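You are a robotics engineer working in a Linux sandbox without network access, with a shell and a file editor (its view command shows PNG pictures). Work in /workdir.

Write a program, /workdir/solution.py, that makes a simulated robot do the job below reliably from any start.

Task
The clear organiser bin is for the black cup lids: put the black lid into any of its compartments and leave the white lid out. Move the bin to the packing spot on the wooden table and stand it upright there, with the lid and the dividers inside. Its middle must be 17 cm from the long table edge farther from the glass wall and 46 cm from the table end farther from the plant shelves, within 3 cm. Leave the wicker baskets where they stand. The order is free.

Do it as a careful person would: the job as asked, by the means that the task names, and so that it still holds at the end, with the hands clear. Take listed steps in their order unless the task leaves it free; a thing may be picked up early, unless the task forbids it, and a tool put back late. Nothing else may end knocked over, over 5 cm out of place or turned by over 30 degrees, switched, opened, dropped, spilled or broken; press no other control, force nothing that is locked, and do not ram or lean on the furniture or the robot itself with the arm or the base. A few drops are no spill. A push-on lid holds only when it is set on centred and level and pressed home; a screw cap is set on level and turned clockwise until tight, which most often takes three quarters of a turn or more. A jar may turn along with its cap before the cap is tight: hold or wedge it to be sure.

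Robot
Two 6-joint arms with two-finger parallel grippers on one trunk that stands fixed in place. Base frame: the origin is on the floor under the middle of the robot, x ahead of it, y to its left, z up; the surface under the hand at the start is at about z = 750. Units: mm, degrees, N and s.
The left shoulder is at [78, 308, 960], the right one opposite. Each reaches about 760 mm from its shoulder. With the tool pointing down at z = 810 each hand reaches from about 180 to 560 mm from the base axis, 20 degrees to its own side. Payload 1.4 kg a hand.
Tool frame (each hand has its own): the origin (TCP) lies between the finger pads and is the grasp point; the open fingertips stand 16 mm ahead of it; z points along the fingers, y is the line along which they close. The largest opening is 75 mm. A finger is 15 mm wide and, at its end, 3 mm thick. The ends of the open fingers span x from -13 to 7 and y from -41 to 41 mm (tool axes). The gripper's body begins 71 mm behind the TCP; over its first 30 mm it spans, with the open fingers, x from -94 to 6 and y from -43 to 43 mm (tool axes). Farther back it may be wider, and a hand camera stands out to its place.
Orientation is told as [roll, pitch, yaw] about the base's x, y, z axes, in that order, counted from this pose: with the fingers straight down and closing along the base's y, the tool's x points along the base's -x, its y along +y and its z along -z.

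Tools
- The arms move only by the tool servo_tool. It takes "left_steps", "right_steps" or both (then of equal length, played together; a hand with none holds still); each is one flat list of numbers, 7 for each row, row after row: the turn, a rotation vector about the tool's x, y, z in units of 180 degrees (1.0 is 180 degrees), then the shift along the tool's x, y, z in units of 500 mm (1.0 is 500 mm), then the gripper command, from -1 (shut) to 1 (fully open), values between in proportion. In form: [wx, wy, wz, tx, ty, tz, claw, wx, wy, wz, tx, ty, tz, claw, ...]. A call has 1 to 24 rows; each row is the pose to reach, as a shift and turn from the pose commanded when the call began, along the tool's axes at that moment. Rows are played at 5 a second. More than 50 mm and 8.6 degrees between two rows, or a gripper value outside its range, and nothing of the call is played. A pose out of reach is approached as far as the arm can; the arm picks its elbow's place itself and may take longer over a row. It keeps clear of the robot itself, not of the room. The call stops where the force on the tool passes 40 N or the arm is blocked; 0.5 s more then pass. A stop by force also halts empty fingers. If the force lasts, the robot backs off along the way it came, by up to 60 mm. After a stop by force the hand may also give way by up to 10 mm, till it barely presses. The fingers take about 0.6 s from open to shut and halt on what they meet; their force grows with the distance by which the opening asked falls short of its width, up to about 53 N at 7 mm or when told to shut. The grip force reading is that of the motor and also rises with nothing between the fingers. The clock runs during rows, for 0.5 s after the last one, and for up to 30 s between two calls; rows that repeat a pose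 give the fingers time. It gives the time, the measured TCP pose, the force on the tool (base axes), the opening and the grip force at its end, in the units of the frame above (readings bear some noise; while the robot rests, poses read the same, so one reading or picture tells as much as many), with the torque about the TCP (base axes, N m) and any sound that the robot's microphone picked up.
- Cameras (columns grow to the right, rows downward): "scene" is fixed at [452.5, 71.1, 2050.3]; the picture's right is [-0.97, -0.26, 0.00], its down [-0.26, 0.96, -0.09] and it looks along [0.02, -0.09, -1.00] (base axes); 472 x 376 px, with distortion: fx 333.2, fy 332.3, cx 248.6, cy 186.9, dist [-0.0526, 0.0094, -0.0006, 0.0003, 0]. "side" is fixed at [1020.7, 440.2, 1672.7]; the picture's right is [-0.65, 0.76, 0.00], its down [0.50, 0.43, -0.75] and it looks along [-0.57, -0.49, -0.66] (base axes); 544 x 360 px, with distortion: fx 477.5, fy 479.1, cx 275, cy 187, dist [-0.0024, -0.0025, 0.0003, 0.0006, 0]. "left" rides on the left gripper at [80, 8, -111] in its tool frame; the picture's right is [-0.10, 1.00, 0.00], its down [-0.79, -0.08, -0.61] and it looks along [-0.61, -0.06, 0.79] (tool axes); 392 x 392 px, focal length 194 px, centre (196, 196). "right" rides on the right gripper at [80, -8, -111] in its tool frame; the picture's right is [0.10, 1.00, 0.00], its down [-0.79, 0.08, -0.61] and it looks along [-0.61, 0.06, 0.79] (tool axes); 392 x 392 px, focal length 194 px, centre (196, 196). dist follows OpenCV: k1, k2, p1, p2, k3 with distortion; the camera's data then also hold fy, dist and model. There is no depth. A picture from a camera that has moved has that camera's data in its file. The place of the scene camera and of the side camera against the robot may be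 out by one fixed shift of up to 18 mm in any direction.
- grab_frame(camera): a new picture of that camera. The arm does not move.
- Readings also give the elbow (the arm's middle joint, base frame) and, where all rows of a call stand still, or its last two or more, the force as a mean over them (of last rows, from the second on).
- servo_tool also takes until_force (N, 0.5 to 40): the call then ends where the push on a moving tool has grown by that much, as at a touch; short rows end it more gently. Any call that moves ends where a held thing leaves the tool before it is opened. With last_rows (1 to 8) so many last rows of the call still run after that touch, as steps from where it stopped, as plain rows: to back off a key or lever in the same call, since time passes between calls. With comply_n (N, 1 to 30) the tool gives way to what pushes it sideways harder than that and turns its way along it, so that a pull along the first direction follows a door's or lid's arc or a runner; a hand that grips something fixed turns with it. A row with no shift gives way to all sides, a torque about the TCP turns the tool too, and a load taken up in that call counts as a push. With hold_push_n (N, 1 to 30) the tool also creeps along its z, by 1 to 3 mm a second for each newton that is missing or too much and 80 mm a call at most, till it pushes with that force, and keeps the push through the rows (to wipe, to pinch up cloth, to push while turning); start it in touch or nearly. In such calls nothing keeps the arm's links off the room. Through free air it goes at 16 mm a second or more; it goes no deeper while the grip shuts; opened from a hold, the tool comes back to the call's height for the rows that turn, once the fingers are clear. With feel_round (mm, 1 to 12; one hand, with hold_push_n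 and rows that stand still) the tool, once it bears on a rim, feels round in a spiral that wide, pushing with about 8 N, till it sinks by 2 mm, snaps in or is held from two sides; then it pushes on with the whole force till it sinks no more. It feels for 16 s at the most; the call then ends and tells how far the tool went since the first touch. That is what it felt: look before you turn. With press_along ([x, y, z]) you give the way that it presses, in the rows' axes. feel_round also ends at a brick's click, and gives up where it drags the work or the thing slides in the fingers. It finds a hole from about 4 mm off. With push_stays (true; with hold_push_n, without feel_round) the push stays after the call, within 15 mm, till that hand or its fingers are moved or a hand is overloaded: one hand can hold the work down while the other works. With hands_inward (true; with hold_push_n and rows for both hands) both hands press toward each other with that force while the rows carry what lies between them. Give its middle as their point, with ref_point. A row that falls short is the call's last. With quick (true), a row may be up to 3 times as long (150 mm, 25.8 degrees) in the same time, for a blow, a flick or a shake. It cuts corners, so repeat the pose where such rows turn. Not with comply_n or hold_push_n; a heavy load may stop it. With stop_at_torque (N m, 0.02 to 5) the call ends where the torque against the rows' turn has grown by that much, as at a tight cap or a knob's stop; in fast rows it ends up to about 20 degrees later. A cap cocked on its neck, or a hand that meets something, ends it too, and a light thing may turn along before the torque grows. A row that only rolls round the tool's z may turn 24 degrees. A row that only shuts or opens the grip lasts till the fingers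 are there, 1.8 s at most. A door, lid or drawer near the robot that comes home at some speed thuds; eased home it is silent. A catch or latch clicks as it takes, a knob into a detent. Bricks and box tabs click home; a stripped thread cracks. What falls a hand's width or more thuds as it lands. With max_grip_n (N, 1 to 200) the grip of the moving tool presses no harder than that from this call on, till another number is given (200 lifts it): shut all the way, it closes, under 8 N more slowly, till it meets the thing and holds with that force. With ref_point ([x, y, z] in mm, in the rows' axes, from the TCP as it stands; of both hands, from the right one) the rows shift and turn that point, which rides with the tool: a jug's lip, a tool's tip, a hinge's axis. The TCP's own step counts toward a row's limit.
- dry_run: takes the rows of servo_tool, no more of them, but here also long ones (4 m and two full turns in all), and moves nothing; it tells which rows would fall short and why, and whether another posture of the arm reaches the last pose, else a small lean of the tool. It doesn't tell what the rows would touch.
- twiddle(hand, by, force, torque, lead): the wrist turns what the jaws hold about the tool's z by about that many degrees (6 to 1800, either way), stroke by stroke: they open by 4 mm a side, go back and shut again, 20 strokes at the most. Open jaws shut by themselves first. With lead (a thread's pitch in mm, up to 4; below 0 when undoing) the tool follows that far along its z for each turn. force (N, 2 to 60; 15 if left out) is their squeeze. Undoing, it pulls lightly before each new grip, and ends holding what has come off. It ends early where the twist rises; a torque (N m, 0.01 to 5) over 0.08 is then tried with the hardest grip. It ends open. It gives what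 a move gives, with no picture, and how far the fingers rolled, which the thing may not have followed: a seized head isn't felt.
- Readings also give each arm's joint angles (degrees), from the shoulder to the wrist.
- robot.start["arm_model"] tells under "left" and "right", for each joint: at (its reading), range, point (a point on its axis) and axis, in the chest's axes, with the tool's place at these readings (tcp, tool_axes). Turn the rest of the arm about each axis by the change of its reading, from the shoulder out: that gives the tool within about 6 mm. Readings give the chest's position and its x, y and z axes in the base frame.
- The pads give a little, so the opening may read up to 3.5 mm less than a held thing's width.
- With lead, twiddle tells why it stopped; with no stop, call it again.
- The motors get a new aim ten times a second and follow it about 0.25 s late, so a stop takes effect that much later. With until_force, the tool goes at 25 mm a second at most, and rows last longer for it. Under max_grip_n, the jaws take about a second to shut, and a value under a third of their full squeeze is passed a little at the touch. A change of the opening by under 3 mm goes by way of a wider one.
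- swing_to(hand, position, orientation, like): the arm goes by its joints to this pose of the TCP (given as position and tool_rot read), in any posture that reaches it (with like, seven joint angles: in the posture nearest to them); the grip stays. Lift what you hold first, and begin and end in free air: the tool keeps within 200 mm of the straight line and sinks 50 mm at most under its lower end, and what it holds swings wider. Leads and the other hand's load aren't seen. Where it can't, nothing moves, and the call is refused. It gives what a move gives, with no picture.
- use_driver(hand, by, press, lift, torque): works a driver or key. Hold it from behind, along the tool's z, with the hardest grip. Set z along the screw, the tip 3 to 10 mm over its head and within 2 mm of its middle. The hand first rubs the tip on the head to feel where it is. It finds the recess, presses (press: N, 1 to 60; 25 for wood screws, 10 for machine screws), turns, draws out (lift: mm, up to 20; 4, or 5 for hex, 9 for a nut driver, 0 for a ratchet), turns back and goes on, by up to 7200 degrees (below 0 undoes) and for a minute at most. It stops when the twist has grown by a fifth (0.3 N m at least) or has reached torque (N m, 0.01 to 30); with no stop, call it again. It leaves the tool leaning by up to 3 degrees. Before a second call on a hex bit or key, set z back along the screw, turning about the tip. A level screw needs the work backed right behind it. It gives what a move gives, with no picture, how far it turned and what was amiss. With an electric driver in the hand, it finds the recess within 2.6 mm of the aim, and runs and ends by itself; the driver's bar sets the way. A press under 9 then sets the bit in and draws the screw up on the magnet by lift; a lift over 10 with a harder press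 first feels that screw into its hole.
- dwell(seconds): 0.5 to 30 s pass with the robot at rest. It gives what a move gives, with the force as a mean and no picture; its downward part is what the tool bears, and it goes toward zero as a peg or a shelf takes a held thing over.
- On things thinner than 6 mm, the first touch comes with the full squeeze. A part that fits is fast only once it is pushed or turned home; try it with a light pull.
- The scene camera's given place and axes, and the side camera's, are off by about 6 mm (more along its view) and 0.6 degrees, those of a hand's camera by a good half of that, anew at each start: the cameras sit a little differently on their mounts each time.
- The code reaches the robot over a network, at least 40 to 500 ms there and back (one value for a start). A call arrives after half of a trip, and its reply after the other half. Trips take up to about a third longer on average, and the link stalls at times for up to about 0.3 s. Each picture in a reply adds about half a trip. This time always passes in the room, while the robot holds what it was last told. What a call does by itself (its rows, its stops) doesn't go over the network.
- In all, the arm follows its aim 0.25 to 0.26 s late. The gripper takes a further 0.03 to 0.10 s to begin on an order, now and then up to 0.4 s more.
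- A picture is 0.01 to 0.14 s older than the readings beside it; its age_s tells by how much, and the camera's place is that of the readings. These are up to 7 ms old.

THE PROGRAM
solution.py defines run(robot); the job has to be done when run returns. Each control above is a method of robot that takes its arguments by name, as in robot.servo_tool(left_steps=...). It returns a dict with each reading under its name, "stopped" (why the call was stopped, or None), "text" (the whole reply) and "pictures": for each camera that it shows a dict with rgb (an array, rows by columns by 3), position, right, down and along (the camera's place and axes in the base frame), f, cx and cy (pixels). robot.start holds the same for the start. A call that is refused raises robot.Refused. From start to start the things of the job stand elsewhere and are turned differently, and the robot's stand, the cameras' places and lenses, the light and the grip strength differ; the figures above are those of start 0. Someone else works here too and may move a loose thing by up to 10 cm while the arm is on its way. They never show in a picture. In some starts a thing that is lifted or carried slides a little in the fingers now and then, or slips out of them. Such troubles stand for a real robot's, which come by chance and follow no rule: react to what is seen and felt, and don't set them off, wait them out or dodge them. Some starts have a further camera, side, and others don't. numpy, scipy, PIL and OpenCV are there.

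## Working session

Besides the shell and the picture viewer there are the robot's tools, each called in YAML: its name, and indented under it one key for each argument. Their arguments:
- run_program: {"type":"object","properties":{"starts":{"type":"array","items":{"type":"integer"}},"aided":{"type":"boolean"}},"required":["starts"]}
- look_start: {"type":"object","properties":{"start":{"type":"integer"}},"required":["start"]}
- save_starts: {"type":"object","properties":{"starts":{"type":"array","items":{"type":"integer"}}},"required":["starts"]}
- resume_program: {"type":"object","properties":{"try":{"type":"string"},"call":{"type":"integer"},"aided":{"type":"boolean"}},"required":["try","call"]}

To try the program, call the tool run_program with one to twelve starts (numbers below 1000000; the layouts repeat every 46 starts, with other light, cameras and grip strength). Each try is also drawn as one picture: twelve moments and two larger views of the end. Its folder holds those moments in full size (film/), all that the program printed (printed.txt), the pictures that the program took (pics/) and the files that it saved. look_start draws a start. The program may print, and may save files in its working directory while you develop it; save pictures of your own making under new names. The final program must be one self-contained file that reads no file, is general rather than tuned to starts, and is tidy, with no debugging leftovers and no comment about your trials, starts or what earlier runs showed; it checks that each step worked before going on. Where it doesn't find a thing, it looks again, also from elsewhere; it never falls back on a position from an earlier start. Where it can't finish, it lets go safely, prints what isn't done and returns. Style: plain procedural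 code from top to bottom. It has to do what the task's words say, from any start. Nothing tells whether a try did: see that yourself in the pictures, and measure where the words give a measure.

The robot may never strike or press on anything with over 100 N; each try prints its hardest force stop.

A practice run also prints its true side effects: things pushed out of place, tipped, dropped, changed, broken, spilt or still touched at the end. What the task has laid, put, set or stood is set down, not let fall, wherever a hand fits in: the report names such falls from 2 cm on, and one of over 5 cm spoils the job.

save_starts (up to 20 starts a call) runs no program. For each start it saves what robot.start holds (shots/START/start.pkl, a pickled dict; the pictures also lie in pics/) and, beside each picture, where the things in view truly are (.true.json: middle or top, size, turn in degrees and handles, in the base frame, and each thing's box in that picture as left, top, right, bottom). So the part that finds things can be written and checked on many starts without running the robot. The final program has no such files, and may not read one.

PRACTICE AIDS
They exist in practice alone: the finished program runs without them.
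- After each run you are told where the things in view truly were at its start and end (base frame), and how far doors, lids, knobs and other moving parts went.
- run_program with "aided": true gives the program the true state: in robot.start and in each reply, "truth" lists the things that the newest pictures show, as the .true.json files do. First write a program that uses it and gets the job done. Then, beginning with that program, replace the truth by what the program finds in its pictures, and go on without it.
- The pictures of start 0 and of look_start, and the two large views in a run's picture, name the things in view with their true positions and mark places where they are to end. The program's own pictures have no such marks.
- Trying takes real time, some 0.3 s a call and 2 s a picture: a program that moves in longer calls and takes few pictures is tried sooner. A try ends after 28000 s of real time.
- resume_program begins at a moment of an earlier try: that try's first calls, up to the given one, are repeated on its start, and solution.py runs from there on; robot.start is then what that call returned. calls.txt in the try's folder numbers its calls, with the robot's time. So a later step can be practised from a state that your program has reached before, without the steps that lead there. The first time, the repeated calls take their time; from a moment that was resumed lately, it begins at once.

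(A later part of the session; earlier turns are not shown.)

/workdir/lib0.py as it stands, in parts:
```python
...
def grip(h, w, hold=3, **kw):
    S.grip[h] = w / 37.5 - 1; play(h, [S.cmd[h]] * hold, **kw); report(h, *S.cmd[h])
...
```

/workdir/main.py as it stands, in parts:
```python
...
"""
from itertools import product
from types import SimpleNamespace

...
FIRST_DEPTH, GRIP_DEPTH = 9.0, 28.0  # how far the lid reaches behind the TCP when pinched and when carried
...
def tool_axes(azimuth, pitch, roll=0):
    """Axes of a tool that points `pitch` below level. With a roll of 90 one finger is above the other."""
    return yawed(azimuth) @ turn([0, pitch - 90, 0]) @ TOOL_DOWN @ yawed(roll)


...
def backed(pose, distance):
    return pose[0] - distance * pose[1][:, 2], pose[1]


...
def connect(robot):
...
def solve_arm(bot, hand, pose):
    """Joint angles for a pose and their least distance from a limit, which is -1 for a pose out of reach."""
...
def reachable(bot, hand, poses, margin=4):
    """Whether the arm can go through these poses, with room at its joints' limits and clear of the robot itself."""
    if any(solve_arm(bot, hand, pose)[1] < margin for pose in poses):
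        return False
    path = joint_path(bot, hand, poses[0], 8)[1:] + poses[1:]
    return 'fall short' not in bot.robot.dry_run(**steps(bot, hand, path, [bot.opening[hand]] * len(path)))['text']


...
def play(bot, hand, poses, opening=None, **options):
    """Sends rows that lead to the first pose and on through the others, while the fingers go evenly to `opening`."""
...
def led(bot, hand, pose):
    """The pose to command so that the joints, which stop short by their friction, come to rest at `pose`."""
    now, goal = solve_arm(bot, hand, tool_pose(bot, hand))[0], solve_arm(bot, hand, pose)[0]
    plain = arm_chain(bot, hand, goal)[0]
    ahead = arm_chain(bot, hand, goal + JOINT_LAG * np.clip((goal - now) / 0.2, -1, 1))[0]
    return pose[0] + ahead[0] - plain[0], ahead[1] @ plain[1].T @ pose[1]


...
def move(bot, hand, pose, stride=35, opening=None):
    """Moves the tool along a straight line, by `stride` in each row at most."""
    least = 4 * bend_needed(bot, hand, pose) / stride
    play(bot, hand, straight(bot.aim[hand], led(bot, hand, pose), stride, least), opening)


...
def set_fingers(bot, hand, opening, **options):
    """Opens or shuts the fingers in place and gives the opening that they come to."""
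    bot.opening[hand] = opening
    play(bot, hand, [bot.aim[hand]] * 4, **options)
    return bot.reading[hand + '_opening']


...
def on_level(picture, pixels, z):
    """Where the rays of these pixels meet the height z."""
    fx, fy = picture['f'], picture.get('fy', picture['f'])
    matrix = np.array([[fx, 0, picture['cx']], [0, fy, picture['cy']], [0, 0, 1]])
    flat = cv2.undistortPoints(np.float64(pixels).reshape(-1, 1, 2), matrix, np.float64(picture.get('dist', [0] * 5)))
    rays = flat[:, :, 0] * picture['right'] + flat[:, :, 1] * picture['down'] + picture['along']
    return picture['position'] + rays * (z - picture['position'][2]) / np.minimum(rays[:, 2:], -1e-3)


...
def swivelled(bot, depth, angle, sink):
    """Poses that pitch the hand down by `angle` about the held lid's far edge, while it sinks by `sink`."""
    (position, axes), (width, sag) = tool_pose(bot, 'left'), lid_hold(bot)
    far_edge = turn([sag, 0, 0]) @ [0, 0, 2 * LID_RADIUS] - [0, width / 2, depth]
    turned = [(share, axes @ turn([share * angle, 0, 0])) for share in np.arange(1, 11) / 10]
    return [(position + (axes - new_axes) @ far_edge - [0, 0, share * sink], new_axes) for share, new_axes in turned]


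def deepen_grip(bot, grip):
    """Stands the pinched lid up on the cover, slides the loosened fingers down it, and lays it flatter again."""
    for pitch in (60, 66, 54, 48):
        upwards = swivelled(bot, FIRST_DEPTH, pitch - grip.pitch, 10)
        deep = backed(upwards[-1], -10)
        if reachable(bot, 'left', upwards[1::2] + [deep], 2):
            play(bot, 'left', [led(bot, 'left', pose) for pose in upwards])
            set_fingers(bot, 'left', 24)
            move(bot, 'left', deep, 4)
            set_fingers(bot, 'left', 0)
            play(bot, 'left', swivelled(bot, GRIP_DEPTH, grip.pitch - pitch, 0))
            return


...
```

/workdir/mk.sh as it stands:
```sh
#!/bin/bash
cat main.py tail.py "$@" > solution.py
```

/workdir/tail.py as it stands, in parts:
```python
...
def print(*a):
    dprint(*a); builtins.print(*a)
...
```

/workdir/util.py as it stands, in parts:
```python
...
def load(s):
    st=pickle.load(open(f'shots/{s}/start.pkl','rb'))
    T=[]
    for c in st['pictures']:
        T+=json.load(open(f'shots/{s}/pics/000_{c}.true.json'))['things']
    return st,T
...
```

View /workdir/v/a.png

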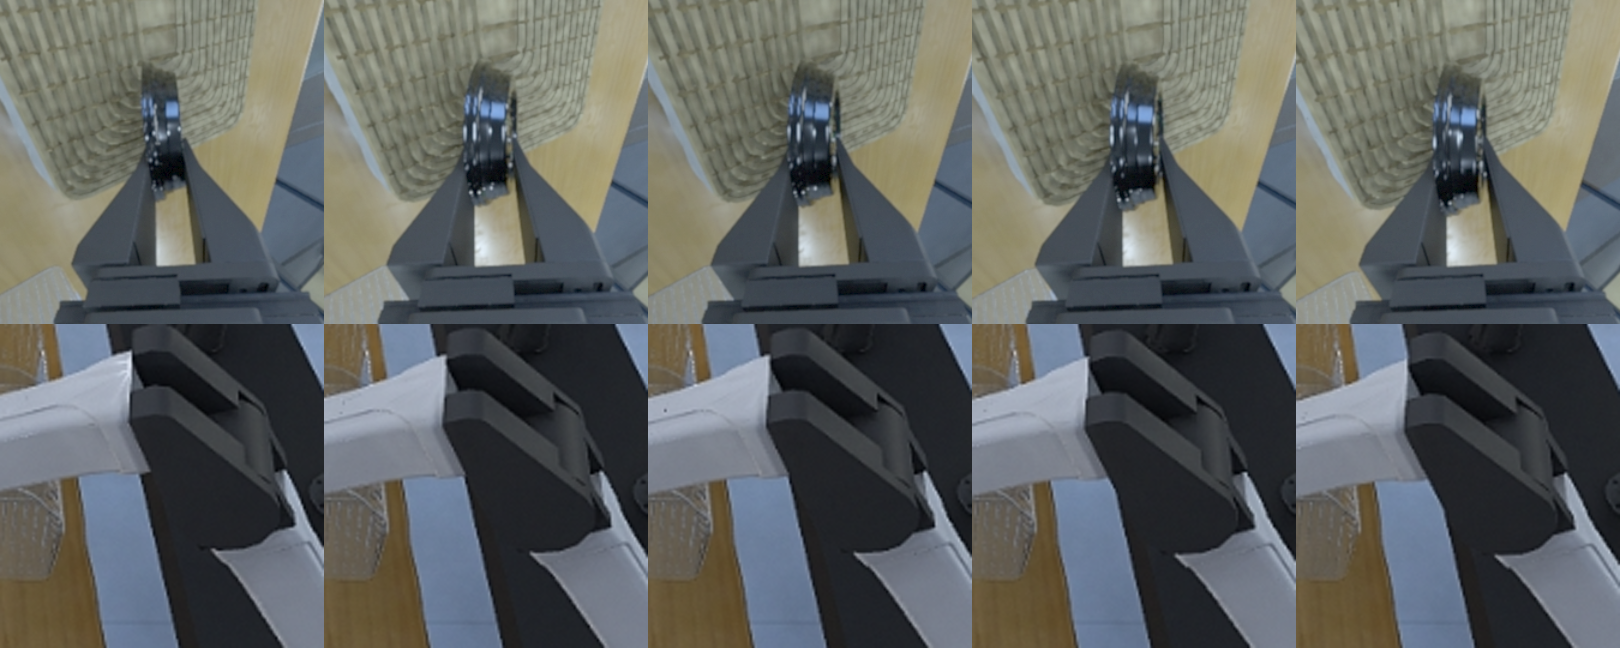

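```bash
cd /workdir && python - <<'E'
import pickle,numpy as np
import main as m
from types import SimpleNamespace
st=pickle.load(open('shots/557/start.pkl','rb'))
print(st['arm_model']['left']['range'])
bot=m.connect(SimpleNamespace(start=st))
for name,pos,az in [('557',[602.5,172.2,872.2],3.2),('565',[601.2,270.8,874.3],-1),('556',[555,268,866],2),('558',[195.9,561.4,912.6],75),('far',[625,170,872],0)]:
    ax=m.tool_axes(az,20,90)
    from scipy.spatial.transform import Rotation as R
    bot.reading=dict(st,left_position=pos,left_tool_rot=R.from_matrix(ax@m.TOOL_DOWN).as_euler('xyz',degrees=True),left_opening=17.8); bot.opening['left']=0
    for pitch in (66,60,54,48):
        up=m.swivelled(bot,9,pitch-20,10); deep=m.backed(up[-1],-10)
        q,mg=m.solve_arm(bot,'left',deep); print(name,pitch,np.round(q),round(mg,1), round(min(m.solve_arm(bot,'left',p)[1] for p in up),1))
E
grep -h "deepen_grip" runs/0[3-6]*/log.txt | head -0
```

```text
[[-148.0, 173.0], [-88.0, 118.0], [0.0, 0.0], [2.0, 175.0], [-88.0, 88.0], [2.0, 178.0], [-118.0, 118.0]]
557 66 [ 18.  84.  20.  88.  98. -71.] -1 -1
557 60 [ 19.  61.  39.  52. 101. -71.] 19.4 21.2
557 54 [ 20.  52.  61.  34. 103. -71.] 40.7 39.8
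557 48 [ 21.  46.  75.  19. 106. -72.] 46.2 39.5
565 66 [  8.  61.  35.  60.  93. -84.] 15.0 16.1
565 60 [  8.  50.  60.  40.  94. -84.] 34.2 31.8
565 54 [  9.  43.  75.  25.  94. -84.] 34.1 31.7
565 48 [  9.  39.  88.  12.  95. -84.] 33.8 31.6
556 66 [  9.  46.  66.  45.  94. -80.] 38.1 34.4
556 60 [ 10.  39.  80.  31.  96. -80.] 38.0 34.3
556 54 [ 10.  35.  92.  18.  97. -80.] 37.8 34.2
556 48 [ 11.  32. 102.   5.  98. -81.] 37.5 34.0
558 66 [-54.   1. 118.  38.  99. -70.] 47.7 6.2
558 60 [-52.  -5. 127.  30. 101. -70.] 48.3 5.5
558 54 [-50.  -9. 135.  21. 104. -69.] 40.4 4.9
558 48 [-48. -13. 142.  12. 108. -69.] 32.8 4.3
far 66 [ 17.  86.  20.  88.  97. -74.] -1 -1
far 60 [ 18.  70.  20.  61.  99. -74.] -1 -1
far 54 [ 19.  57.  50.  38. 101. -74.] 30.1 32.3
far 48 [ 20.  51.  67.  22. 103. -75.] 42.9 37.3
```

```bash
cd /workdir && python - <<'E'
s=open('main.py').read()
a='''    for pitch in (60, 66, 54, 48):
        upwards = swivelled(bot, FIRST_DEPTH, pitch - grip.pitch, 10)
        deep = backed(upwards[-1], -10)
        if reachable(bot, 'left', upwards[1::2] + [deep], 2):
            play(bot, 'left', [led(bot, 'left', pose) for pose in upwards])
            set_fingers(bot, 'left', 24)
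            move(bot, 'left', deep, 4)
            set_fingers(bot, 'left', 0)
'''
b='''    for room, pitch in product((25, 2), (60, 66, 54, 48)):
        upwards = swivelled(bot, FIRST_DEPTH, pitch - grip.pitch, 10)
        deep = backed(upwards[-1], -10)
        if solve_arm(bot, 'left', deep)[1] > room and reachable(bot, 'left', upwards[1::2] + [deep], 2):
            play(bot, 'left', [led(bot, 'left', pose) for pose in upwards])
            set_fingers(bot, 'left', 24)
            with suppress(Setback):     # the loose lid may count as lost; shutting the fingers tells whether it is
                move(bot, 'left', deep, 4)
            set_fingers(bot, 'left', 0)
'''
assert a in s; s=s.replace(a,b)
s=s.replace("from itertools import product\n","from contextlib import suppress\nfrom itertools import product\n")
open('main.py','w').write(s)
E
awk 'length>120' main.py; ./mk.sh
```

```text
(no output)
```

run_program:
  starts: [556,557,565,235,572,573,574,575,576,577,578,579]
  aided: true

```text
start 556: the program ran to its end; ended at 162 s after 96 calls; force stops 0; side effects: none; picture: runs/065_start556/film.png
truly, at the start (base frame, mm): cup lid middle [570.0, 270.0, 863.0], turned -90.0 degrees; clear organiser bin middle [629.0, -243.0, 838.0], turned -90.0 degrees; wooden table top [670.0, 100.0, 750.0], turned -90.0 degrees; cup lid middle [420.0, 343.0, 759.0], turned -90.0 degrees; short divider middle [627.0, -303.0, 818.0], turned 0.0 degrees; long divider middle [624.0, -243.0, 818.0], turned -90.0 degrees; large basket lid middle [650.0, 350.0, 849.0], turned -90.0 degrees; short divider middle [627.0, -183.0, 818.0], turned 0.0 degrees; large lidded basket middle [650.0, 350.0, 797.0], turned -90.0 degrees
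truly, at the end (base frame, mm): cup lid middle [335.0, -23.0, 763.0], turned -108.0 degrees; clear organiser bin middle [397.0, -154.0, 838.0], turned -90.0 degrees; wooden table top [670.0, 100.0, 750.0], turned -90.0 degrees
Done: the bin stands on its spot with the black lid in it.

start 557: the program ran to its end; ended at 220 s after 136 calls; force stops 0; side effects: none; picture: runs/065_start557/film.png
truly, at the start (base frame, mm): cup lid middle [620.0, 170.0, 863.0], turned -90.0 degrees; clear organiser bin middle [492.0, -169.0, 838.0], turned -90.0 degrees; wooden table top [720.0, 0.0, 750.0], turned -90.0 degrees; short divider middle [490.0, -229.0, 818.0], turned 0.0 degrees; cup lid middle [470.0, 383.0, 759.0], turned -90.0 degrees; long divider middle [487.0, -169.0, 818.0], turned -90.0 degrees; short divider middle [490.0, -109.0, 818.0], turned 0.0 degrees; large basket lid middle [700.0, 250.0, 849.0], turned -90.0 degrees; large lidded basket middle [700.0, 250.0, 797.0], turned -90.0 degrees
truly, at the end (base frame, mm): cup lid middle [376.0, -124.0, 763.0], turned -106.0 degrees; clear organiser bin middle [448.0, -252.0, 838.0], turned -88.0 degrees; wooden table top [720.0, 0.0, 750.0], turned -90.0 degrees; paper cup middle [400.0, 830.0, 805.0], turned -80.0 degrees
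Setback: the lid is not where it was
Setback: a pose is out of reach of the left hand
Done: the bin stands on its spot with the black lid in it.

start 565: the program ran to its end; ended at 148 s after 96 calls; force stops 0; side effects: none; picture: runs/065_start565/film.png
truly, at the start (base frame, mm): cup lid middle [620.0, 270.0, 863.0], turned -90.0 degrees; clear organiser bin middle [538.0, -100.0, 838.0], turned -90.0 degrees; wooden table top [720.0, 100.0, 750.0], turned -90.0 degrees; short divider middle [536.0, -160.0, 818.0], turned 0.0 degrees; long divider middle [533.0, -100.0, 818.0], turned -90.0 degrees; cup lid middle [434.0, 520.0, 759.0], turned -90.0 degrees; short divider middle [536.0, -40.0, 818.0], turned 0.0 degrees; large basket lid middle [700.0, 350.0, 849.0], turned -90.0 degrees; large lidded basket middle [700.0, 350.0, 797.0], turned -90.0 degrees
truly, at the end (base frame, mm): cup lid middle [379.0, -20.0, 763.0], turned -99.0 degrees; clear organiser bin middle [448.0, -148.0, 838.0], turned -89.0 degrees; wooden table top [720.0, 100.0, 750.0], turned -90.0 degrees; cup lid middle [434.0, 520.0, 759.0], turned -90.0 degrees
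Done: the bin stands on its spot with the black lid in it.

start 235: the program ran to its end; ended at 203 s after 123 calls; force stops 0; side effects: none; picture: runs/065_start235/film.png
truly, at the start (base frame, mm): cup lid middle [620.0, 170.0, 863.0], turned -90.0 degrees; clear organiser bin middle [492.0, -169.0, 838.0], turned -90.0 degrees; wooden table top [720.0, 0.0, 750.0], turned -90.0 degrees; short divider middle [490.0, -229.0, 818.0], turned 0.0 degrees; cup lid middle [470.0, 383.0, 759.0], turned -90.0 degrees; long divider middle [487.0, -169.0, 818.0], turned -90.0 degrees; short divider middle [490.0, -109.0, 818.0], turned 0.0 degrees; large basket lid middle [700.0, 250.0, 849.0], turned -90.0 degrees; large lidded basket middle [700.0, 250.0, 797.0], turned -90.0 degrees
truly, at the end (base frame, mm): cup lid middle [378.0, -125.0, 763.0], turned -109.0 degrees; clear organiser bin middle [450.0, -254.0, 838.0], turned -88.0 degrees; wooden table top [720.0, 0.0, 750.0], turned -90.0 degrees
Setback: the lid is not where it was
Done: the bin stands on its spot with the black lid in it.

start 572: the program ran to its end; ended at 164 s after 98 calls; force stops 0; side effects: none; picture: runs/065_start572/film.png
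truly, at the start (base frame, mm): cup lid middle [520.0, 170.0, 863.0], turned -90.0 degrees; clear organiser bin middle [505.0, -210.0, 838.0], turned -90.0 degrees; wooden table top [620.0, 0.0, 750.0], turned -90.0 degrees; short divider middle [503.0, -270.0, 818.0], turned 0.0 degrees; cup lid middle [370.0, 371.0, 759.0], turned -90.0 degrees; long divider middle [500.0, -210.0, 818.0], turned -90.0 degrees; short divider middle [503.0, -150.0, 818.0], turned 0.0 degrees; large basket lid middle [600.0, 250.0, 849.0], turned -90.0 degrees; large lidded basket middle [600.0, 250.0, 797.0], turned -90.0 degrees
truly, at the end (base frame, mm): cup lid middle [284.0, -122.0, 763.0], turned -92.0 degrees; clear organiser bin middle [351.0, -248.0, 838.0], turned -89.0 degrees; wooden table top [620.0, 0.0, 750.0], turned -90.0 degrees; short divider middle [351.0, -308.0, 818.0], turned 1.0 degrees; cup lid middle [370.0, 371.0, 759.0], turned -90.0 degrees
Done: the bin stands on its spot with the black lid in it.

start 573: the program ran to its end; ended at 185 s after 116 calls; force stops 0; side effects: none; picture: runs/065_start573/film.png
truly, at the start (base frame, mm): cup lid middle [520.0, 170.0, 863.0], turned -90.0 degrees; clear organiser bin middle [573.0, -390.0, 838.0], turned -90.0 degrees; wooden table top [620.0, 0.0, 750.0], turned -90.0 degrees; cup lid middle [370.0, 387.0, 759.0], turned -90.0 degrees; short divider middle [571.0, -330.0, 818.0], turned 0.0 degrees; long divider middle [568.0, -390.0, 818.0], turned -90.0 degrees; large basket lid middle [600.0, 250.0, 849.0], turned -90.0 degrees; large lidded basket middle [600.0, 250.0, 797.0], turned -90.0 degrees; short divider middle [571.0, -450.0, 818.0], turned 0.0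 degrees
truly, at the end (base frame, mm): cup lid middle [290.0, -121.0, 763.0], turned -113.0 degrees; clear organiser bin middle [352.0, -252.0, 838.0], turned -92.0 degrees; wooden table top [620.0, 0.0, 750.0], turned -90.0 degrees; short divider middle [348.0, -312.0, 818.0], turned -2.0 degrees; cup lid middle [370.0, 387.0, 759.0], turned -90.0 degrees; long divider middle [348.0, -252.0, 818.0], turned -93.0 degrees
Setback: the lid is not where it was
Done: the bin stands on its spot with the black lid in it.

start 574: the program ran to its end; ended at 163 s after 96 calls; force stops 0; side effects: none; picture: runs/065_start574/film.png
truly, at the start (base frame, mm): cup lid middle [570.0, 170.0, 863.0], turned -90.0 degrees; clear organiser bin middle [569.0, -280.0, 838.0], turned -90.0 degrees; wooden table top [670.0, 0.0, 750.0], turned -90.0 degrees; cup lid middle [420.0, 338.0, 759.0], turned -90.0 degrees; long divider middle [564.0, -280.0, 818.0], turned -90.0 degrees; short divider middle [567.0, -340.0, 818.0], turned 0.0 degrees; short divider middle [567.0, -220.0, 818.0], turned 0.0 degrees; large basket lid middle [650.0, 250.0, 849.0], turned -90.0 degrees; large lidded basket middle [650.0, 250.0, 797.0], turned -90.0 degrees
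truly, at the end (base frame, mm): cup lid middle [331.0, -133.0, 763.0], turned -110.0 degrees; clear organiser bin middle [397.0, -254.0, 838.0], turned -90.0 degrees; wooden table top [670.0, 0.0, 750.0], turned -90.0 degrees; short divider middle [395.0, -314.0, 818.0], turned 0.0 degrees; cup lid middle [420.0, 338.0, 759.0], turned -90.0 degrees
Done: the bin stands on its spot with the black lid in it.

start 575: the program ran to its end; ended at 182 s after 96 calls; force stops 0; side effects: none; picture: runs/065_start575/film.png
truly, at the start (base frame, mm): cup lid middle [570.0, 270.0, 863.0], turned -90.0 degrees; clear organiser bin middle [570.0, -294.0, 838.0], turned -90.0 degrees; wooden table top [670.0, 100.0, 750.0], turned -90.0 degrees; cup lid middle [420.0, 365.0, 759.0], turned -90.0 degrees; long divider middle [565.0, -294.0, 818.0], turned -90.0 degrees; short divider middle [568.0, -354.0, 818.0], turned 0.0 degrees; short divider middle [568.0, -234.0, 818.0], turned 0.0 degrees; large basket lid middle [650.0, 350.0, 849.0], turned -90.0 degrees; large lidded basket middle [650.0, 350.0, 797.0], turned -90.0 degrees
truly, at the end (base frame, mm): cup lid middle [335.0, -28.0, 763.0], turned -111.0 degrees; clear organiser bin middle [395.0, -152.0, 838.0], turned -92.0 degrees; wooden table top [670.0, 100.0, 750.0], turned -90.0 degrees; cup lid middle [420.0, 365.0, 759.0], turned -90.0 degrees
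Done: the bin stands on its spot with the black lid in it.

start 576: the program ran to its end; ended at 188 s after 104 calls; force stops 0; side effects: none; picture: runs/065_start576/film.png
truly, at the start (base frame, mm): cup lid middle [520.0, 220.0, 863.0], turned -90.0 degrees; clear organiser bin middle [555.0, -153.0, 838.0], turned -90.0 degrees; wooden table top [620.0, 50.0, 750.0], turned -90.0 degrees; short divider middle [553.0, -213.0, 818.0], turned 0.0 degrees; large basket lid middle [600.0, 300.0, 849.0], turned -90.0 degrees; long divider middle [550.0, -153.0, 818.0], turned -90.0 degrees; large lidded basket middle [600.0, 300.0, 797.0], turned -90.0 degrees; cup lid middle [370.0, 532.0, 759.0], turned -90.0 degrees; short divider middle [553.0, -93.0, 818.0], turned 0.0 degrees
truly, at the end (base frame, mm): cup lid middle [287.0, -67.0, 763.0], turned -110.0 degrees; clear organiser bin middle [355.0, -198.0, 838.0], turned -90.0 degrees; wooden table top [620.0, 50.0, 750.0], turned -90.0 degrees; cup lid middle [370.0, 532.0, 759.0], turned -90.0 degrees; paper cup middle [300.0, 880.0, 805.0], turned -80.0 degrees; short divider middle [355.0, -258.0, 818.0], turned 0.0 degrees
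Done: the bin stands on its spot with the black lid in it.

start 577: the program ran to its end; ended at 149 s after 93 calls; force stops 0; side effects: none; picture: runs/065_start577/film.png
truly, at the start (base frame, mm): cup lid middle [570.0, 170.0, 863.0], turned -90.0 degrees; clear organiser bin middle [508.0, -326.0, 838.0], turned -90.0 degrees; wooden table top [670.0, 0.0, 750.0], turned -90.0 degrees; long divider middle [503.0, -326.0, 818.0], turned -90.0 degrees; cup lid middle [420.0, 340.0, 759.0], turned -90.0 degrees; short divider middle [506.0, -266.0, 818.0], turned 0.0 degrees; short divider middle [506.0, -386.0, 818.0], turned 0.0 degrees; large basket lid middle [650.0, 250.0, 849.0], turned -90.0 degrees; large lidded basket middle [650.0, 250.0, 797.0], turned -90.0 degrees
truly, at the end (base frame, mm): cup lid middle [338.0, -129.0, 763.0], turned -111.0 degrees; clear organiser bin middle [405.0, -248.0, 838.0], turned -91.0 degrees; wooden table top [670.0, 0.0, 750.0], turned -90.0 degrees; paper cup middle [350.0, 830.0, 805.0], turned -80.0 degrees; cup lid middle [420.0, 340.0, 759.0], turned -90.0 degrees; short divider middle [403.0, -308.0, 818.0], turned -1.0 degrees
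Done: the bin stands on its spot with the black lid in it.

start 578: the program ran to its end; ended at 158 s after 101 calls; force stops 0; side effects: none; picture: runs/065_start578/film.png
truly, at the start (base frame, mm): cup lid middle [620.0, 220.0, 863.0], turned -90.0 degrees; clear organiser bin middle [568.0, -136.0, 838.0], turned -90.0 degrees; wooden table top [720.0, 50.0, 750.0], turned -90.0 degrees; short divider middle [566.0, -196.0, 818.0], turned 0.0 degrees; long divider middle [563.0, -136.0, 818.0], turned -90.0 degrees; short divider middle [566.0, -76.0, 818.0], turned 0.0 degrees; large basket lid middle [700.0, 300.0, 849.0], turned -90.0 degrees; large lidded basket middle [700.0, 300.0, 797.0], turned -90.0 degrees; cup lid middle [470.0, 601.0, 759.0], turned -90.0 degrees
truly, at the end (base frame, mm): cup lid middle [376.0, -72.0, 763.0], turned -111.0 degrees; clear organiser bin middle [446.0, -202.0, 838.0], turned -89.0 degrees; wooden table top [720.0, 50.0, 750.0], turned -90.0 degrees; cup lid middle [470.0, 601.0, 759.0], turned -90.0 degrees; paper cup middle [400.0, 880.0, 805.0], turned -80.0 degrees
Done: the bin stands on its spot with the black lid in it.

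start 579: the program ran to its end; ended at 160 s after 96 calls; force stops 0; side effects: none; picture: runs/065_start579/film.png
truly, at the start (base frame, mm): cup lid middle [620.0, 220.0, 863.0], turned -90.0 degrees; clear organiser bin middle [659.0, -181.0, 838.0], turned -90.0 degrees; wooden table top [720.0, 50.0, 750.0], turned -90.0 degrees; cup lid middle [470.0, 417.0, 759.0], turned -90.0 degrees; short divider middle [657.0, -241.0, 818.0], turned 0.0 degrees; long divider middle [654.0, -181.0, 818.0], turned -90.0 degrees; large basket lid middle [700.0, 300.0, 849.0], turned -90.0 degrees; large lidded basket middle [700.0, 300.0, 797.0], turned -90.0 degrees; short divider middle [657.0, -121.0, 818.0], turned 0.0 degrees
truly, at the end (base frame, mm): cup lid middle [387.0, -72.0, 763.0], turned -110.0 degrees; clear organiser bin middle [449.0, -204.0, 838.0], turned -91.0 degrees; wooden table top [720.0, 50.0, 750.0], turned -90.0 degrees; cup lid middle [470.0, 417.0, 759.0], turned -90.0 degrees
Done: the bin stands on its spot with the black lid in it.
```

```bash
cd /workdir && n=$(grep -n "out of reach" runs/065_start557/log.txt | tail -1 | cut -d: -f1); sed -n "$((n-32)),$((n+40))p" runs/065_start557/log.txt | grep -v -e shift -e '^ *err' | sed -e 's/np.float64//g' -e 's/  */ /g' | cut -c1-150
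```

```text
 TRUE black [704.0, 172.0, 863.0] yaw -96.0 tilt 0 [853.0, 872.0]
 45 fit_bin [ 460.1 -262.9 750.8 -0.1 -0. 1.2]
 45 find_lid [719.7 157.3 853. 0. 0. -0.8]
 46 reach a view of the lid [610.4 158.9 983.2] pitch 50 az -1
 47 83s swing left 24 p [608.5, 160.8, 985.5] F [-6.4, 2.6, -2.4] open 72.4 0.1 q [ 22 37 66 39 103 -73] 
 48 find_lid [708.1 185.5 825. 0. 0. -0.8]
 48 fit_lid [707.2 183.5 826.3 1. 2.5 -0.8]
 48 find_cover_edge ((118.0), (1.1736524023604262))
 49 86s swing left 5 p [656.3, 204.1, 903.2] F [1.1, -0.4, 0.6] open 0.0 35.8 q [ 12 54 50 49 85 -100] 
 50 fit_lid [708.5 177.3 833. 0. 3.1 1.2]
 51 90s move left 13 p [682.1, 190.0, 878.3] F [10.8, -2.1, -0.6] open 0.0 36.1 q [ 12 70 25 59 84 -100] 
 52 92s move left 5 p [690.7, 188.4, 884.3] F [-13.6, 1.8, 0.8] open 0.0 35.7 q [ 12 65 34 51 84 -100] 
 53 96s move left 19 p [628.0, 214.9, 860.0] F [6.6, -1.7, -0.1] open 0.0 35.4 q [ 11 48 70 36 83 -101] 
 54 98s move left 6 p [627.7, 214.7, 898.8] F [-2.4, 0.4, -2.6] open 0.0 36.2 q [ 11 46 64 44 83 -101] 
 55 reach a view of the lid [581.4 199.8 978.7] pitch 63 az 1
 56 100s swing left 5 p [580.2, 200.2, 970.4] F [-3.8, 0.8, -2.4] open 75.1 0.1 q [ 18 40 59 57 98 -73] 
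 TRUE black [684.0, 181.0, 863.0] yaw -96.0 tilt 0 [853.0, 872.0]
 57 find_lid [684.1 189.8 825. 0. 0. -0.8]
 57 fit_lid [683.4 190.3 829.5 0.9 2.4 -0.8]
 57 find_cover_edge ((96.0), (1.173652529245035))
 58 103s swing left 4 p [623.7, 188.1, 900.3] F [-3.5, 1.2, 0.9] open 0.0 39.0 q [ 18 53 52 50 100 -73] 
 59 fit_lid [687.9 189.3 834.5 1. 3.4 1.2]
Setback: a pose is out of reach of the left hand
 60 reach a place above the things [ 623.7 188.1 1000. ] pitch 53 az -0
 61 105s move left 5 p [623.3, 188.6, 988.3] F [-0.8, 0.6, -3.4] open 0.0 38.4 q [ 18 44 52 50 101 -73] 
 62 111s swing left 24 p [141.8, 591.4, 1019.2] F [0.9, 3.6, 2.3] open 74.9 0.1 q [-74 3 92 70 90 0] 
 63 swing_to left [-0. 2.1 -0.7]
 64 fit_bin [ 460.1 -262.9 750.7 -0.1 -0. 1.2]
 64 find_lid [695.8 165.6 853. 0. 0. -0.8]
 65 reach a view of the lid [615.8 166.8 991.6] pitch 60 az -1
 66 119s swing left 24 p [612.4, 166.5, 997.5] F [-5.8, 2.5, -0.8] open 74.9 0.0 q [ 20 51 34 66 99 -72] 
 67 find_lid [680.2 193.9 840. 0. 0. -0.8]
 67 fit_lid [683.9 192.1 832.4 0.5 2.8 -0.8]
 67 find_cover_edge ((97.0), (1.173652710258581))
 68 122s swing left 4 p [624.8, 189.8, 902.9] F [-3.5, 1.1, 0.3] open 0.0 38.4 q [ 18 53 51 51 99 -73] 
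 69 fit_lid [688. 190.8 836. 1.2 3.3 1.2]
 70 126s move left 14 p [653.0, 190.9, 877.1] F [-6.7, 0.7, -0.2] open 0.0 37.9 q [ 17 70 23 63 99 -74] 
 71 128s move left 6 p [666.2, 187.4, 887.7] F [-12.3, 3.1, -0.2] open 0.0 38.7 q [ 17 66 31 54 100 -74] 
 72 132s move left 19 p [607.4, 189.1, 876.6] F [6.5, -1.7, 1.3] open 0.0 37.7 q [ 19 47 69 37 101 -73] 
 73 134s move left 6 p [599.0, 189.9, 902.4] F [-3.5, 1.9, -3.1] open 0.0 38.5 q [ 19 47 62 47 100 -72] 
 74 reach a view of the lid [556.2 185.1 982.2] pitch 63 az 4
 75 135s swing left 3 p [559.8, 185.2, 982.6] F [6.9, -2.4, 1.3] open 74.8 0.0 q [ 21 35 64 55 100 -71] 
 TRUE black [640.0, 183.0, 863.0] yaw -96.0 tilt 0 [853.0, 872.0]
 76 find_lid [640.2 194.4 825. 0. 0. -0.8]
 76 fit_lid [638.5 192.9 830.7 1. 2.6 -0.8]
 76 find_cover_edge ((52.0), (1.1736525674355534))
 78 138s swing left 5 p [663.8, 194.6, 900.6] F [1.5, -1.0, 1.0] open 0.1 40.0 q [ 17 50 66 24 102 -77] 
 79 fit_lid [645.3 190.5 837. 1.6 3.2 1.2]
 80 141s move left 8 p [696.1, 193.8, 874.0] F [-14.6, 4.5, -0.1] open 0.1 39.8 q [ 16 61 51 28 103 -78] 
 81 fit_lid [647.4 189.7 839.6 1.7 3.3 1.2]
```

run_program:
  starts: [580,582,583,585,586,587,588,589,591,592,594,596]
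  aided: true

```text
start 580: the program ran to its end; ended at 164 s after 96 calls; force stops 0; side effects: none; picture: runs/066_start580/film.png
truly, at the start (base frame, mm): cup lid middle [620.0, 170.0, 863.0], turned -90.0 degrees; clear organiser bin middle [632.0, -202.0, 838.0], turned -90.0 degrees; wooden table top [720.0, 0.0, 750.0], turned -90.0 degrees; cup lid middle [470.0, 492.0, 759.0], turned -90.0 degrees; short divider middle [630.0, -262.0, 818.0], turned 0.0 degrees; long divider middle [627.0, -202.0, 818.0], turned -90.0 degrees; short divider middle [630.0, -142.0, 818.0], turned 0.0 degrees; large basket lid middle [700.0, 250.0, 849.0], turned -90.0 degrees; large lidded basket middle [700.0, 250.0, 797.0], turned -90.0 degrees
truly, at the end (base frame, mm): cup lid middle [376.0, -119.0, 763.0], turned -108.0 degrees; clear organiser bin middle [447.0, -248.0, 838.0], turned -89.0 degrees; wooden table top [720.0, 0.0, 750.0], turned -90.0 degrees; cup lid middle [470.0, 492.0, 759.0], turned -90.0 degrees
Done: the bin stands on its spot with the black lid in it.

start 582: the program ran to its end; ended at 207 s after 109 calls; force stops 0; side effects: none; picture: runs/066_start582/film.png
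truly, at the start (base frame, mm): cup lid middle [620.0, 220.0, 863.0], turned -90.0 degrees; clear organiser bin middle [706.0, -271.0, 838.0], turned -90.0 degrees; wooden table top [720.0, 50.0, 750.0], turned -90.0 degrees; cup lid middle [470.0, 432.0, 759.0], turned -90.0 degrees; large basket lid middle [700.0, 300.0, 849.0], turned -90.0 degrees; long divider middle [701.0, -271.0, 818.0], turned -90.0 degrees; short divider middle [704.0, -331.0, 818.0], turned 0.0 degrees; large lidded basket middle [700.0, 300.0, 797.0], turned -90.0 degrees; short divider middle [704.0, -211.0, 818.0], turned 0.0 degrees
truly, at the end (base frame, mm): cup lid middle [387.0, -70.0, 763.0], turned -107.0 degrees; clear organiser bin middle [452.0, -201.0, 838.0], turned -91.0 degrees; wooden table top [720.0, 50.0, 750.0], turned -90.0 degrees; cup lid middle [470.0, 432.0, 759.0], turned -90.0 degrees; paper cup middle [400.0, 880.0, 805.0], turned -80.0 degrees
Setback: the bin is not where it was
Done: the bin stands on its spot with the black lid in it.

start 583: the program ran to its end; ended at 146 s after 96 calls; force stops 0; side effects: none; picture: runs/066_start583/film.png
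truly, at the start (base frame, mm): cup lid middle [570.0, 170.0, 863.0], turned -90.0 degrees; clear organiser bin middle [575.0, -431.0, 838.0], turned -90.0 degrees; wooden table top [670.0, 0.0, 750.0], turned -90.0 degrees; cup lid middle [420.0, 299.0, 759.0], turned -90.0 degrees; short divider middle [573.0, -371.0, 818.0], turned 0.0 degrees; long divider middle [570.0, -431.0, 818.0], turned -90.0 degrees; large basket lid middle [650.0, 250.0, 849.0], turned -90.0 degrees; short divider middle [573.0, -491.0, 818.0], turned 0.0 degrees; large lidded basket middle [650.0, 250.0, 797.0], turned -90.0 degrees
truly, at the end (base frame, mm): cup lid middle [337.0, -128.0, 763.0], turned -114.0 degrees; clear organiser bin middle [396.0, -250.0, 838.0], turned -93.0 degrees; wooden table top [670.0, 0.0, 750.0], turned -90.0 degrees; short divider middle [392.0, -310.0, 818.0], turned -3.0 degrees; long divider middle [391.0, -250.0, 818.0], turned -93.0 degrees
Done: the bin stands on its spot with the black lid in it.

start 585: the program ran to its end; ended at 170 s after 96 calls; force stops 0; side effects: none; picture: runs/066_start585/film.png
truly, at the start (base frame, mm): cup lid middle [570.0, 220.0, 863.0], turned -90.0 degrees; clear organiser bin middle [576.0, -477.0, 838.0], turned -90.0 degrees; wooden table top [670.0, 50.0, 750.0], turned -90.0 degrees; cup lid middle [420.0, 287.0, 759.0], turned -90.0 degrees; short divider middle [574.0, -417.0, 818.0], turned 0.0 degrees; large basket lid middle [650.0, 300.0, 849.0], turned -90.0 degrees; long divider middle [571.0, -477.0, 818.0], turned -90.0 degrees; large lidded basket middle [650.0, 300.0, 797.0], turned -90.0 degrees; short divider middle [574.0, -537.0, 818.0], turned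 0.0 degrees
truly, at the end (base frame, mm): cup lid middle [344.0, -71.0, 763.0], turned -108.0 degrees; clear organiser bin middle [405.0, -203.0, 838.0], turned -93.0 degrees; wooden table top [670.0, 50.0, 750.0], turned -90.0 degrees; paper cup middle [350.0, 880.0, 805.0], turned -80.0 degrees
Done: the bin stands on its spot with the black lid in it.

start 586: the program ran to its end; ended at 152 s after 96 calls; force stops 0; side effects: none; picture: runs/066_start586/film.png
truly, at the start (base frame, mm): cup lid middle [620.0, 220.0, 863.0], turned -90.0 degrees; clear organiser bin middle [560.0, -515.0, 838.0], turned -90.0 degrees; wooden table top [720.0, 50.0, 750.0], turned -90.0 degrees; cup lid middle [470.0, 287.0, 759.0], turned -90.0 degrees; short divider middle [558.0, -455.0, 818.0], turned 0.0 degrees; long divider middle [555.0, -515.0, 818.0], turned -90.0 degrees; large basket lid middle [700.0, 300.0, 849.0], turned -90.0 degrees; large lidded basket middle [700.0, 300.0, 797.0], turned -90.0 degrees; short divider middle [558.0, -575.0, 818.0], turned 0.0 degrees
truly, at the end (base frame, mm): cup lid middle [388.0, -68.0, 763.0], turned -100.0 degrees; clear organiser bin middle [448.0, -201.0, 838.0], turned -93.0 degrees; wooden table top [720.0, 50.0, 750.0], turned -90.0 degrees; paper cup middle [400.0, 880.0, 805.0], turned -80.0 degrees
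Done: the bin stands on its spot with the black lid in it.

start 587: the program ran to its end; ended at 148 s after 100 calls; force stops 0; side effects: none; picture: runs/066_start587/film.png
truly, at the start (base frame, mm): cup lid middle [520.0, 220.0, 863.0], turned -90.0 degrees; clear organiser bin middle [518.0, -244.0, 838.0], turned -90.0 degrees; wooden table top [620.0, 50.0, 750.0], turned -90.0 degrees; cup lid middle [370.0, 310.0, 759.0], turned -90.0 degrees; short divider middle [516.0, -304.0, 818.0], turned 0.0 degrees; long divider middle [513.0, -244.0, 818.0], turned -90.0 degrees; short divider middle [516.0, -184.0, 818.0], turned 0.0 degrees; large basket lid middle [600.0, 300.0, 849.0], turned -90.0 degrees; large lidded basket middle [600.0, 300.0, 797.0], turned -90.0 degrees
truly, at the end (base frame, mm): cup lid middle [285.0, -73.0, 763.0], turned -91.0 degrees; clear organiser bin middle [351.0, -201.0, 838.0], turned -90.0 degrees; wooden table top [620.0, 50.0, 750.0], turned -90.0 degrees; paper cup middle [300.0, 880.0, 805.0], turned -80.0 degrees; short divider middle [349.0, -261.0, 818.0], turned 0.0 degrees; cup lid middle [370.0, 310.0, 759.0], turned -90.0 degrees
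Done: the bin stands on its spot with the black lid in it.

start 588: the program ran to its end; ended at 145 s after 96 calls; force stops 0; side effects: none; picture: runs/066_start588/film.png
truly, at the start (base frame, mm): cup lid middle [570.0, 270.0, 863.0], turned -90.0 degrees; clear organiser bin middle [453.0, -234.0, 838.0], turned -90.0 degrees; wooden table top [670.0, 100.0, 750.0], turned -90.0 degrees; short divider middle [451.0, -296.0, 818.0], turned 3.0 degrees; long divider middle [448.0, -236.0, 818.0], turned -90.0 degrees; short divider middle [451.0, -175.0, 818.0], turned 0.0 degrees; cup lid middle [420.0, 462.0, 759.0], turned -90.0 degrees; large basket lid middle [650.0, 350.0, 849.0], turned -90.0 degrees; large lidded basket middle [650.0, 350.0, 797.0], turned -90.0 degrees
truly, at the end (base frame, mm): cup lid middle [341.0, -22.0, 763.0], turned -111.0 degrees; clear organiser bin middle [404.0, -156.0, 838.0], turned -92.0 degrees; wooden table top [670.0, 100.0, 750.0], turned -90.0 degrees; cup lid middle [420.0, 462.0, 759.0], turned -90.0 degrees
Done: the bin stands on its spot with the black lid in it.

start 589: the program ran to its end; ended at 164 s after 99 calls; force stops 0; side effects: none; picture: runs/066_start589/film.png
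truly, at the start (base frame, mm): cup lid middle [520.0, 270.0, 863.0], turned -90.0 degrees; clear organiser bin middle [498.0, -320.0, 838.0], turned -90.0 degrees; wooden table top [620.0, 100.0, 750.0], turned -90.0 degrees; long divider middle [493.0, -320.0, 818.0], turned -90.0 degrees; short divider middle [496.0, -260.0, 818.0], turned 0.0 degrees; short divider middle [496.0, -380.0, 818.0], turned 0.0 degrees; cup lid middle [370.0, 335.0, 759.0], turned -90.0 degrees; large basket lid middle [600.0, 350.0, 849.0], turned -90.0 degrees; large lidded basket middle [600.0, 350.0, 797.0], turned -90.0 degrees
truly, at the end (base frame, mm): cup lid middle [283.0, -31.0, 763.0], turned -109.0 degrees; clear organiser bin middle [347.0, -154.0, 838.0], turned -91.0 degrees; wooden table top [620.0, 100.0, 750.0], turned -90.0 degrees; cup lid middle [370.0, 335.0, 759.0], turned -90.0 degrees; paper cup middle [300.0, 930.0, 805.0], turned -80.0 degrees
Done: the bin stands on its spot with the black lid in it.

start 591: the program ran to its end; ended at 166 s after 101 calls; force stops 0; side effects: none; picture: runs/066_start591/film.png
truly, at the start (base frame, mm): cup lid middle [570.0, 220.0, 863.0], turned -90.0 degrees; clear organiser bin middle [565.0, -149.0, 838.0], turned -90.0 degrees; wooden table top [670.0, 50.0, 750.0], turned -90.0 degrees; short divider middle [563.0, -209.0, 818.0], turned 0.0 degrees; long divider middle [560.0, -149.0, 818.0], turned -90.0 degrees; large basket lid middle [650.0, 300.0, 849.0], turned -90.0 degrees; large lidded basket middle [650.0, 300.0, 797.0], turned -90.0 degrees; short divider middle [563.0, -89.0, 818.0], turned 0.0 degrees; cup lid middle [420.0, 573.0, 759.0], turned -90.0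 degrees
truly, at the end (base frame, mm): cup lid middle [328.0, -72.0, 763.0], turned -97.0 degrees; clear organiser bin middle [398.0, -198.0, 838.0], turned -89.0 degrees; wooden table top [670.0, 50.0, 750.0], turned -90.0 degrees; cup lid middle [420.0, 573.0, 759.0], turned -90.0 degrees; paper cup middle [350.0, 880.0, 805.0], turned -80.0 degrees
Done: the bin stands on its spot with the black lid in it.

start 592: the program ran to its end; ended at 149 s after 96 calls; force stops 0; side effects: none; picture: runs/066_start592/film.png
truly, at the start (base frame, mm): cup lid middle [620.0, 220.0, 863.0], turned -90.0 degrees; clear organiser bin middle [609.0, -241.0, 838.0], turned -90.0 degrees; wooden table top [720.0, 50.0, 750.0], turned -90.0 degrees; cup lid middle [470.0, 409.0, 759.0], turned -90.0 degrees; short divider middle [607.0, -301.0, 818.0], turned 0.0 degrees; long divider middle [604.0, -241.0, 818.0], turned -90.0 degrees; short divider middle [607.0, -181.0, 818.0], turned 0.0 degrees; large basket lid middle [700.0, 300.0, 849.0], turned -90.0 degrees; large lidded basket middle [700.0, 300.0, 797.0], turned -90.0 degrees
truly, at the end (base frame, mm): cup lid middle [382.0, -68.0, 763.0], turned -109.0 degrees; clear organiser bin middle [450.0, -200.0, 838.0], turned -90.0 degrees; wooden table top [720.0, 50.0, 750.0], turned -90.0 degrees; paper cup middle [400.0, 880.0, 805.0], turned -80.0 degrees
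Done: the bin stands on its spot with the black lid in it.

start 594: the program ran to its end; ended at 162 s after 96 calls; force stops 0; side effects: none; picture: runs/066_start594/film.png
truly, at the start (base frame, mm): cup lid middle [620.0, 170.0, 863.0], turned -90.0 degrees; clear organiser bin middle [630.0, -348.0, 838.0], turned -90.0 degrees; wooden table top [720.0, 0.0, 750.0], turned -90.0 degrees; cup lid middle [470.0, 454.0, 759.0], turned -90.0 degrees; long divider middle [625.0, -348.0, 818.0], turned -90.0 degrees; short divider middle [628.0, -288.0, 818.0], turned 0.0 degrees; short divider middle [628.0, -408.0, 818.0], turned 0.0 degrees; large basket lid middle [700.0, 250.0, 849.0], turned -90.0 degrees; large lidded basket middle [700.0, 250.0, 797.0], turned -90.0 degrees
truly, at the end (base frame, mm): cup lid middle [383.0, -114.0, 763.0], turned -110.0 degrees; clear organiser bin middle [449.0, -245.0, 838.0], turned -91.0 degrees; wooden table top [720.0, 0.0, 750.0], turned -90.0 degrees; cup lid middle [470.0, 454.0, 759.0], turned -90.0 degrees
Done: the bin stands on its spot with the black lid in it.

start 596: the program ran to its end; ended at 143 s after 99 calls; force stops 0; side effects: none; picture: runs/066_start596/film.png
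truly, at the start (base frame, mm): cup lid middle [247.0, 488.0, 863.0], turned -45.0 degrees; clear organiser bin middle [571.0, -103.0, 838.0], turned -45.0 degrees; wooden table top [438.0, 438.0, 750.0], turned -45.0 degrees; large basket lid middle [247.0, 601.0, 849.0], turned -45.0 degrees; large lidded basket middle [247.0, 601.0, 797.0], turned -45.0 degrees; cup lid middle [105.0, 419.0, 759.0], turned -45.0 degrees; long divider middle [567.0, -106.0, 818.0], turned -45.0 degrees; short divider middle [612.0, -146.0, 818.0], turned 45.0 degrees; short divider middle [527.0, -62.0, 818.0], turned 45.0 degrees
truly, at the end (base frame, mm): cup lid middle [293.0, 117.0, 763.0], turned -102.0 degrees; clear organiser bin middle [425.0, 69.0, 838.0], turned -48.0 degrees; wooden table top [438.0, 438.0, 750.0], turned -45.0 degrees; cup lid middle [105.0, 419.0, 759.0], turned -45.0 degrees; large basket lid middle [248.0, 601.0, 849.0], turned -45.0 degrees; large lidded basket middle [247.0, 601.0, 797.0], turned -45.0 degrees
Done: the bin stands on its spot with the black lid in it.
```

```bash
cd /workdir && n=$(grep -n "bin is not where" runs/066_start582/log.txt | tail -1 | cut -d: -f1); sed -n "$((n-14)),$((n+8))p" runs/066_start582/log.txt | grep -v -e shift -e '^ *err' | sed -e 's/np.float64//g' -e 's/  */ /g' | cut -c1-150; cp main.py main_v10.py
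```

```text
 10 find_right_end -648.1316544835734
 10 survey [ 267.4 -647.9 750. 0. 0. 0.1]
 11 fit_bin [ 694.2 -260.8 749.5 0.1 0. 0. ]
 11 clear_of_robot [ 436.9 -187.7 750. 0. 0. 0.1]
 11 choose_wall_grasp (85, -90)
 12 reach the bin [ 572.3 -260.9 985.6] pitch 75 az 0
 13 27s swing right 23 p [591.2, -258.2, 995.0] F [-11.3, -2.5, -6.4] open 43.9 0.1 q [ 10 50 32 78 92 -80] 
 14 fit_bin [ 734. -245.9 766.1 0.7 -4. 3.5]
 14 clear_of_robot [ 436.9 -187.7 750. 0. 0. 0.1]
 14 choose_wall_grasp (78, -90)
 15 36s move right 3 p [589.1, -254.2, 877.1] F [11.0, 0.9, -0.2] open 43.9 0.1 q [ 10 50 59 56 91 -83] 
 16 fit_bin [ 710.1 -248.9 747.6 0.4 -2.7 3.4]
Setback: the bin is not where it was
 17 reach a place above the things [ 589.1 -254.2 1000. ] pitch 65 az 5
 18 43s move right 5 p [590.5, -255.7, 996.5] F [-4.9, -1.6, -3.8] open 43.9 0.0 q [ 10 40 51 64 92 -84] 
 19 49s swing right 24 p [139.5, -590.8, 1019.3] F [0.3, 0.7, -1.9] open 72.6 0.1 q [-75 3 92 70 90 0] 
 20 swing_to right [ 0.8 -0.6 -0.9]
 21 fit_bin [ 694.2 -260.8 749.6 0.1 0. 0. ]
 21 clear_of_robot [ 436.9 -187.7 750. 0. 0. 0.1]
```

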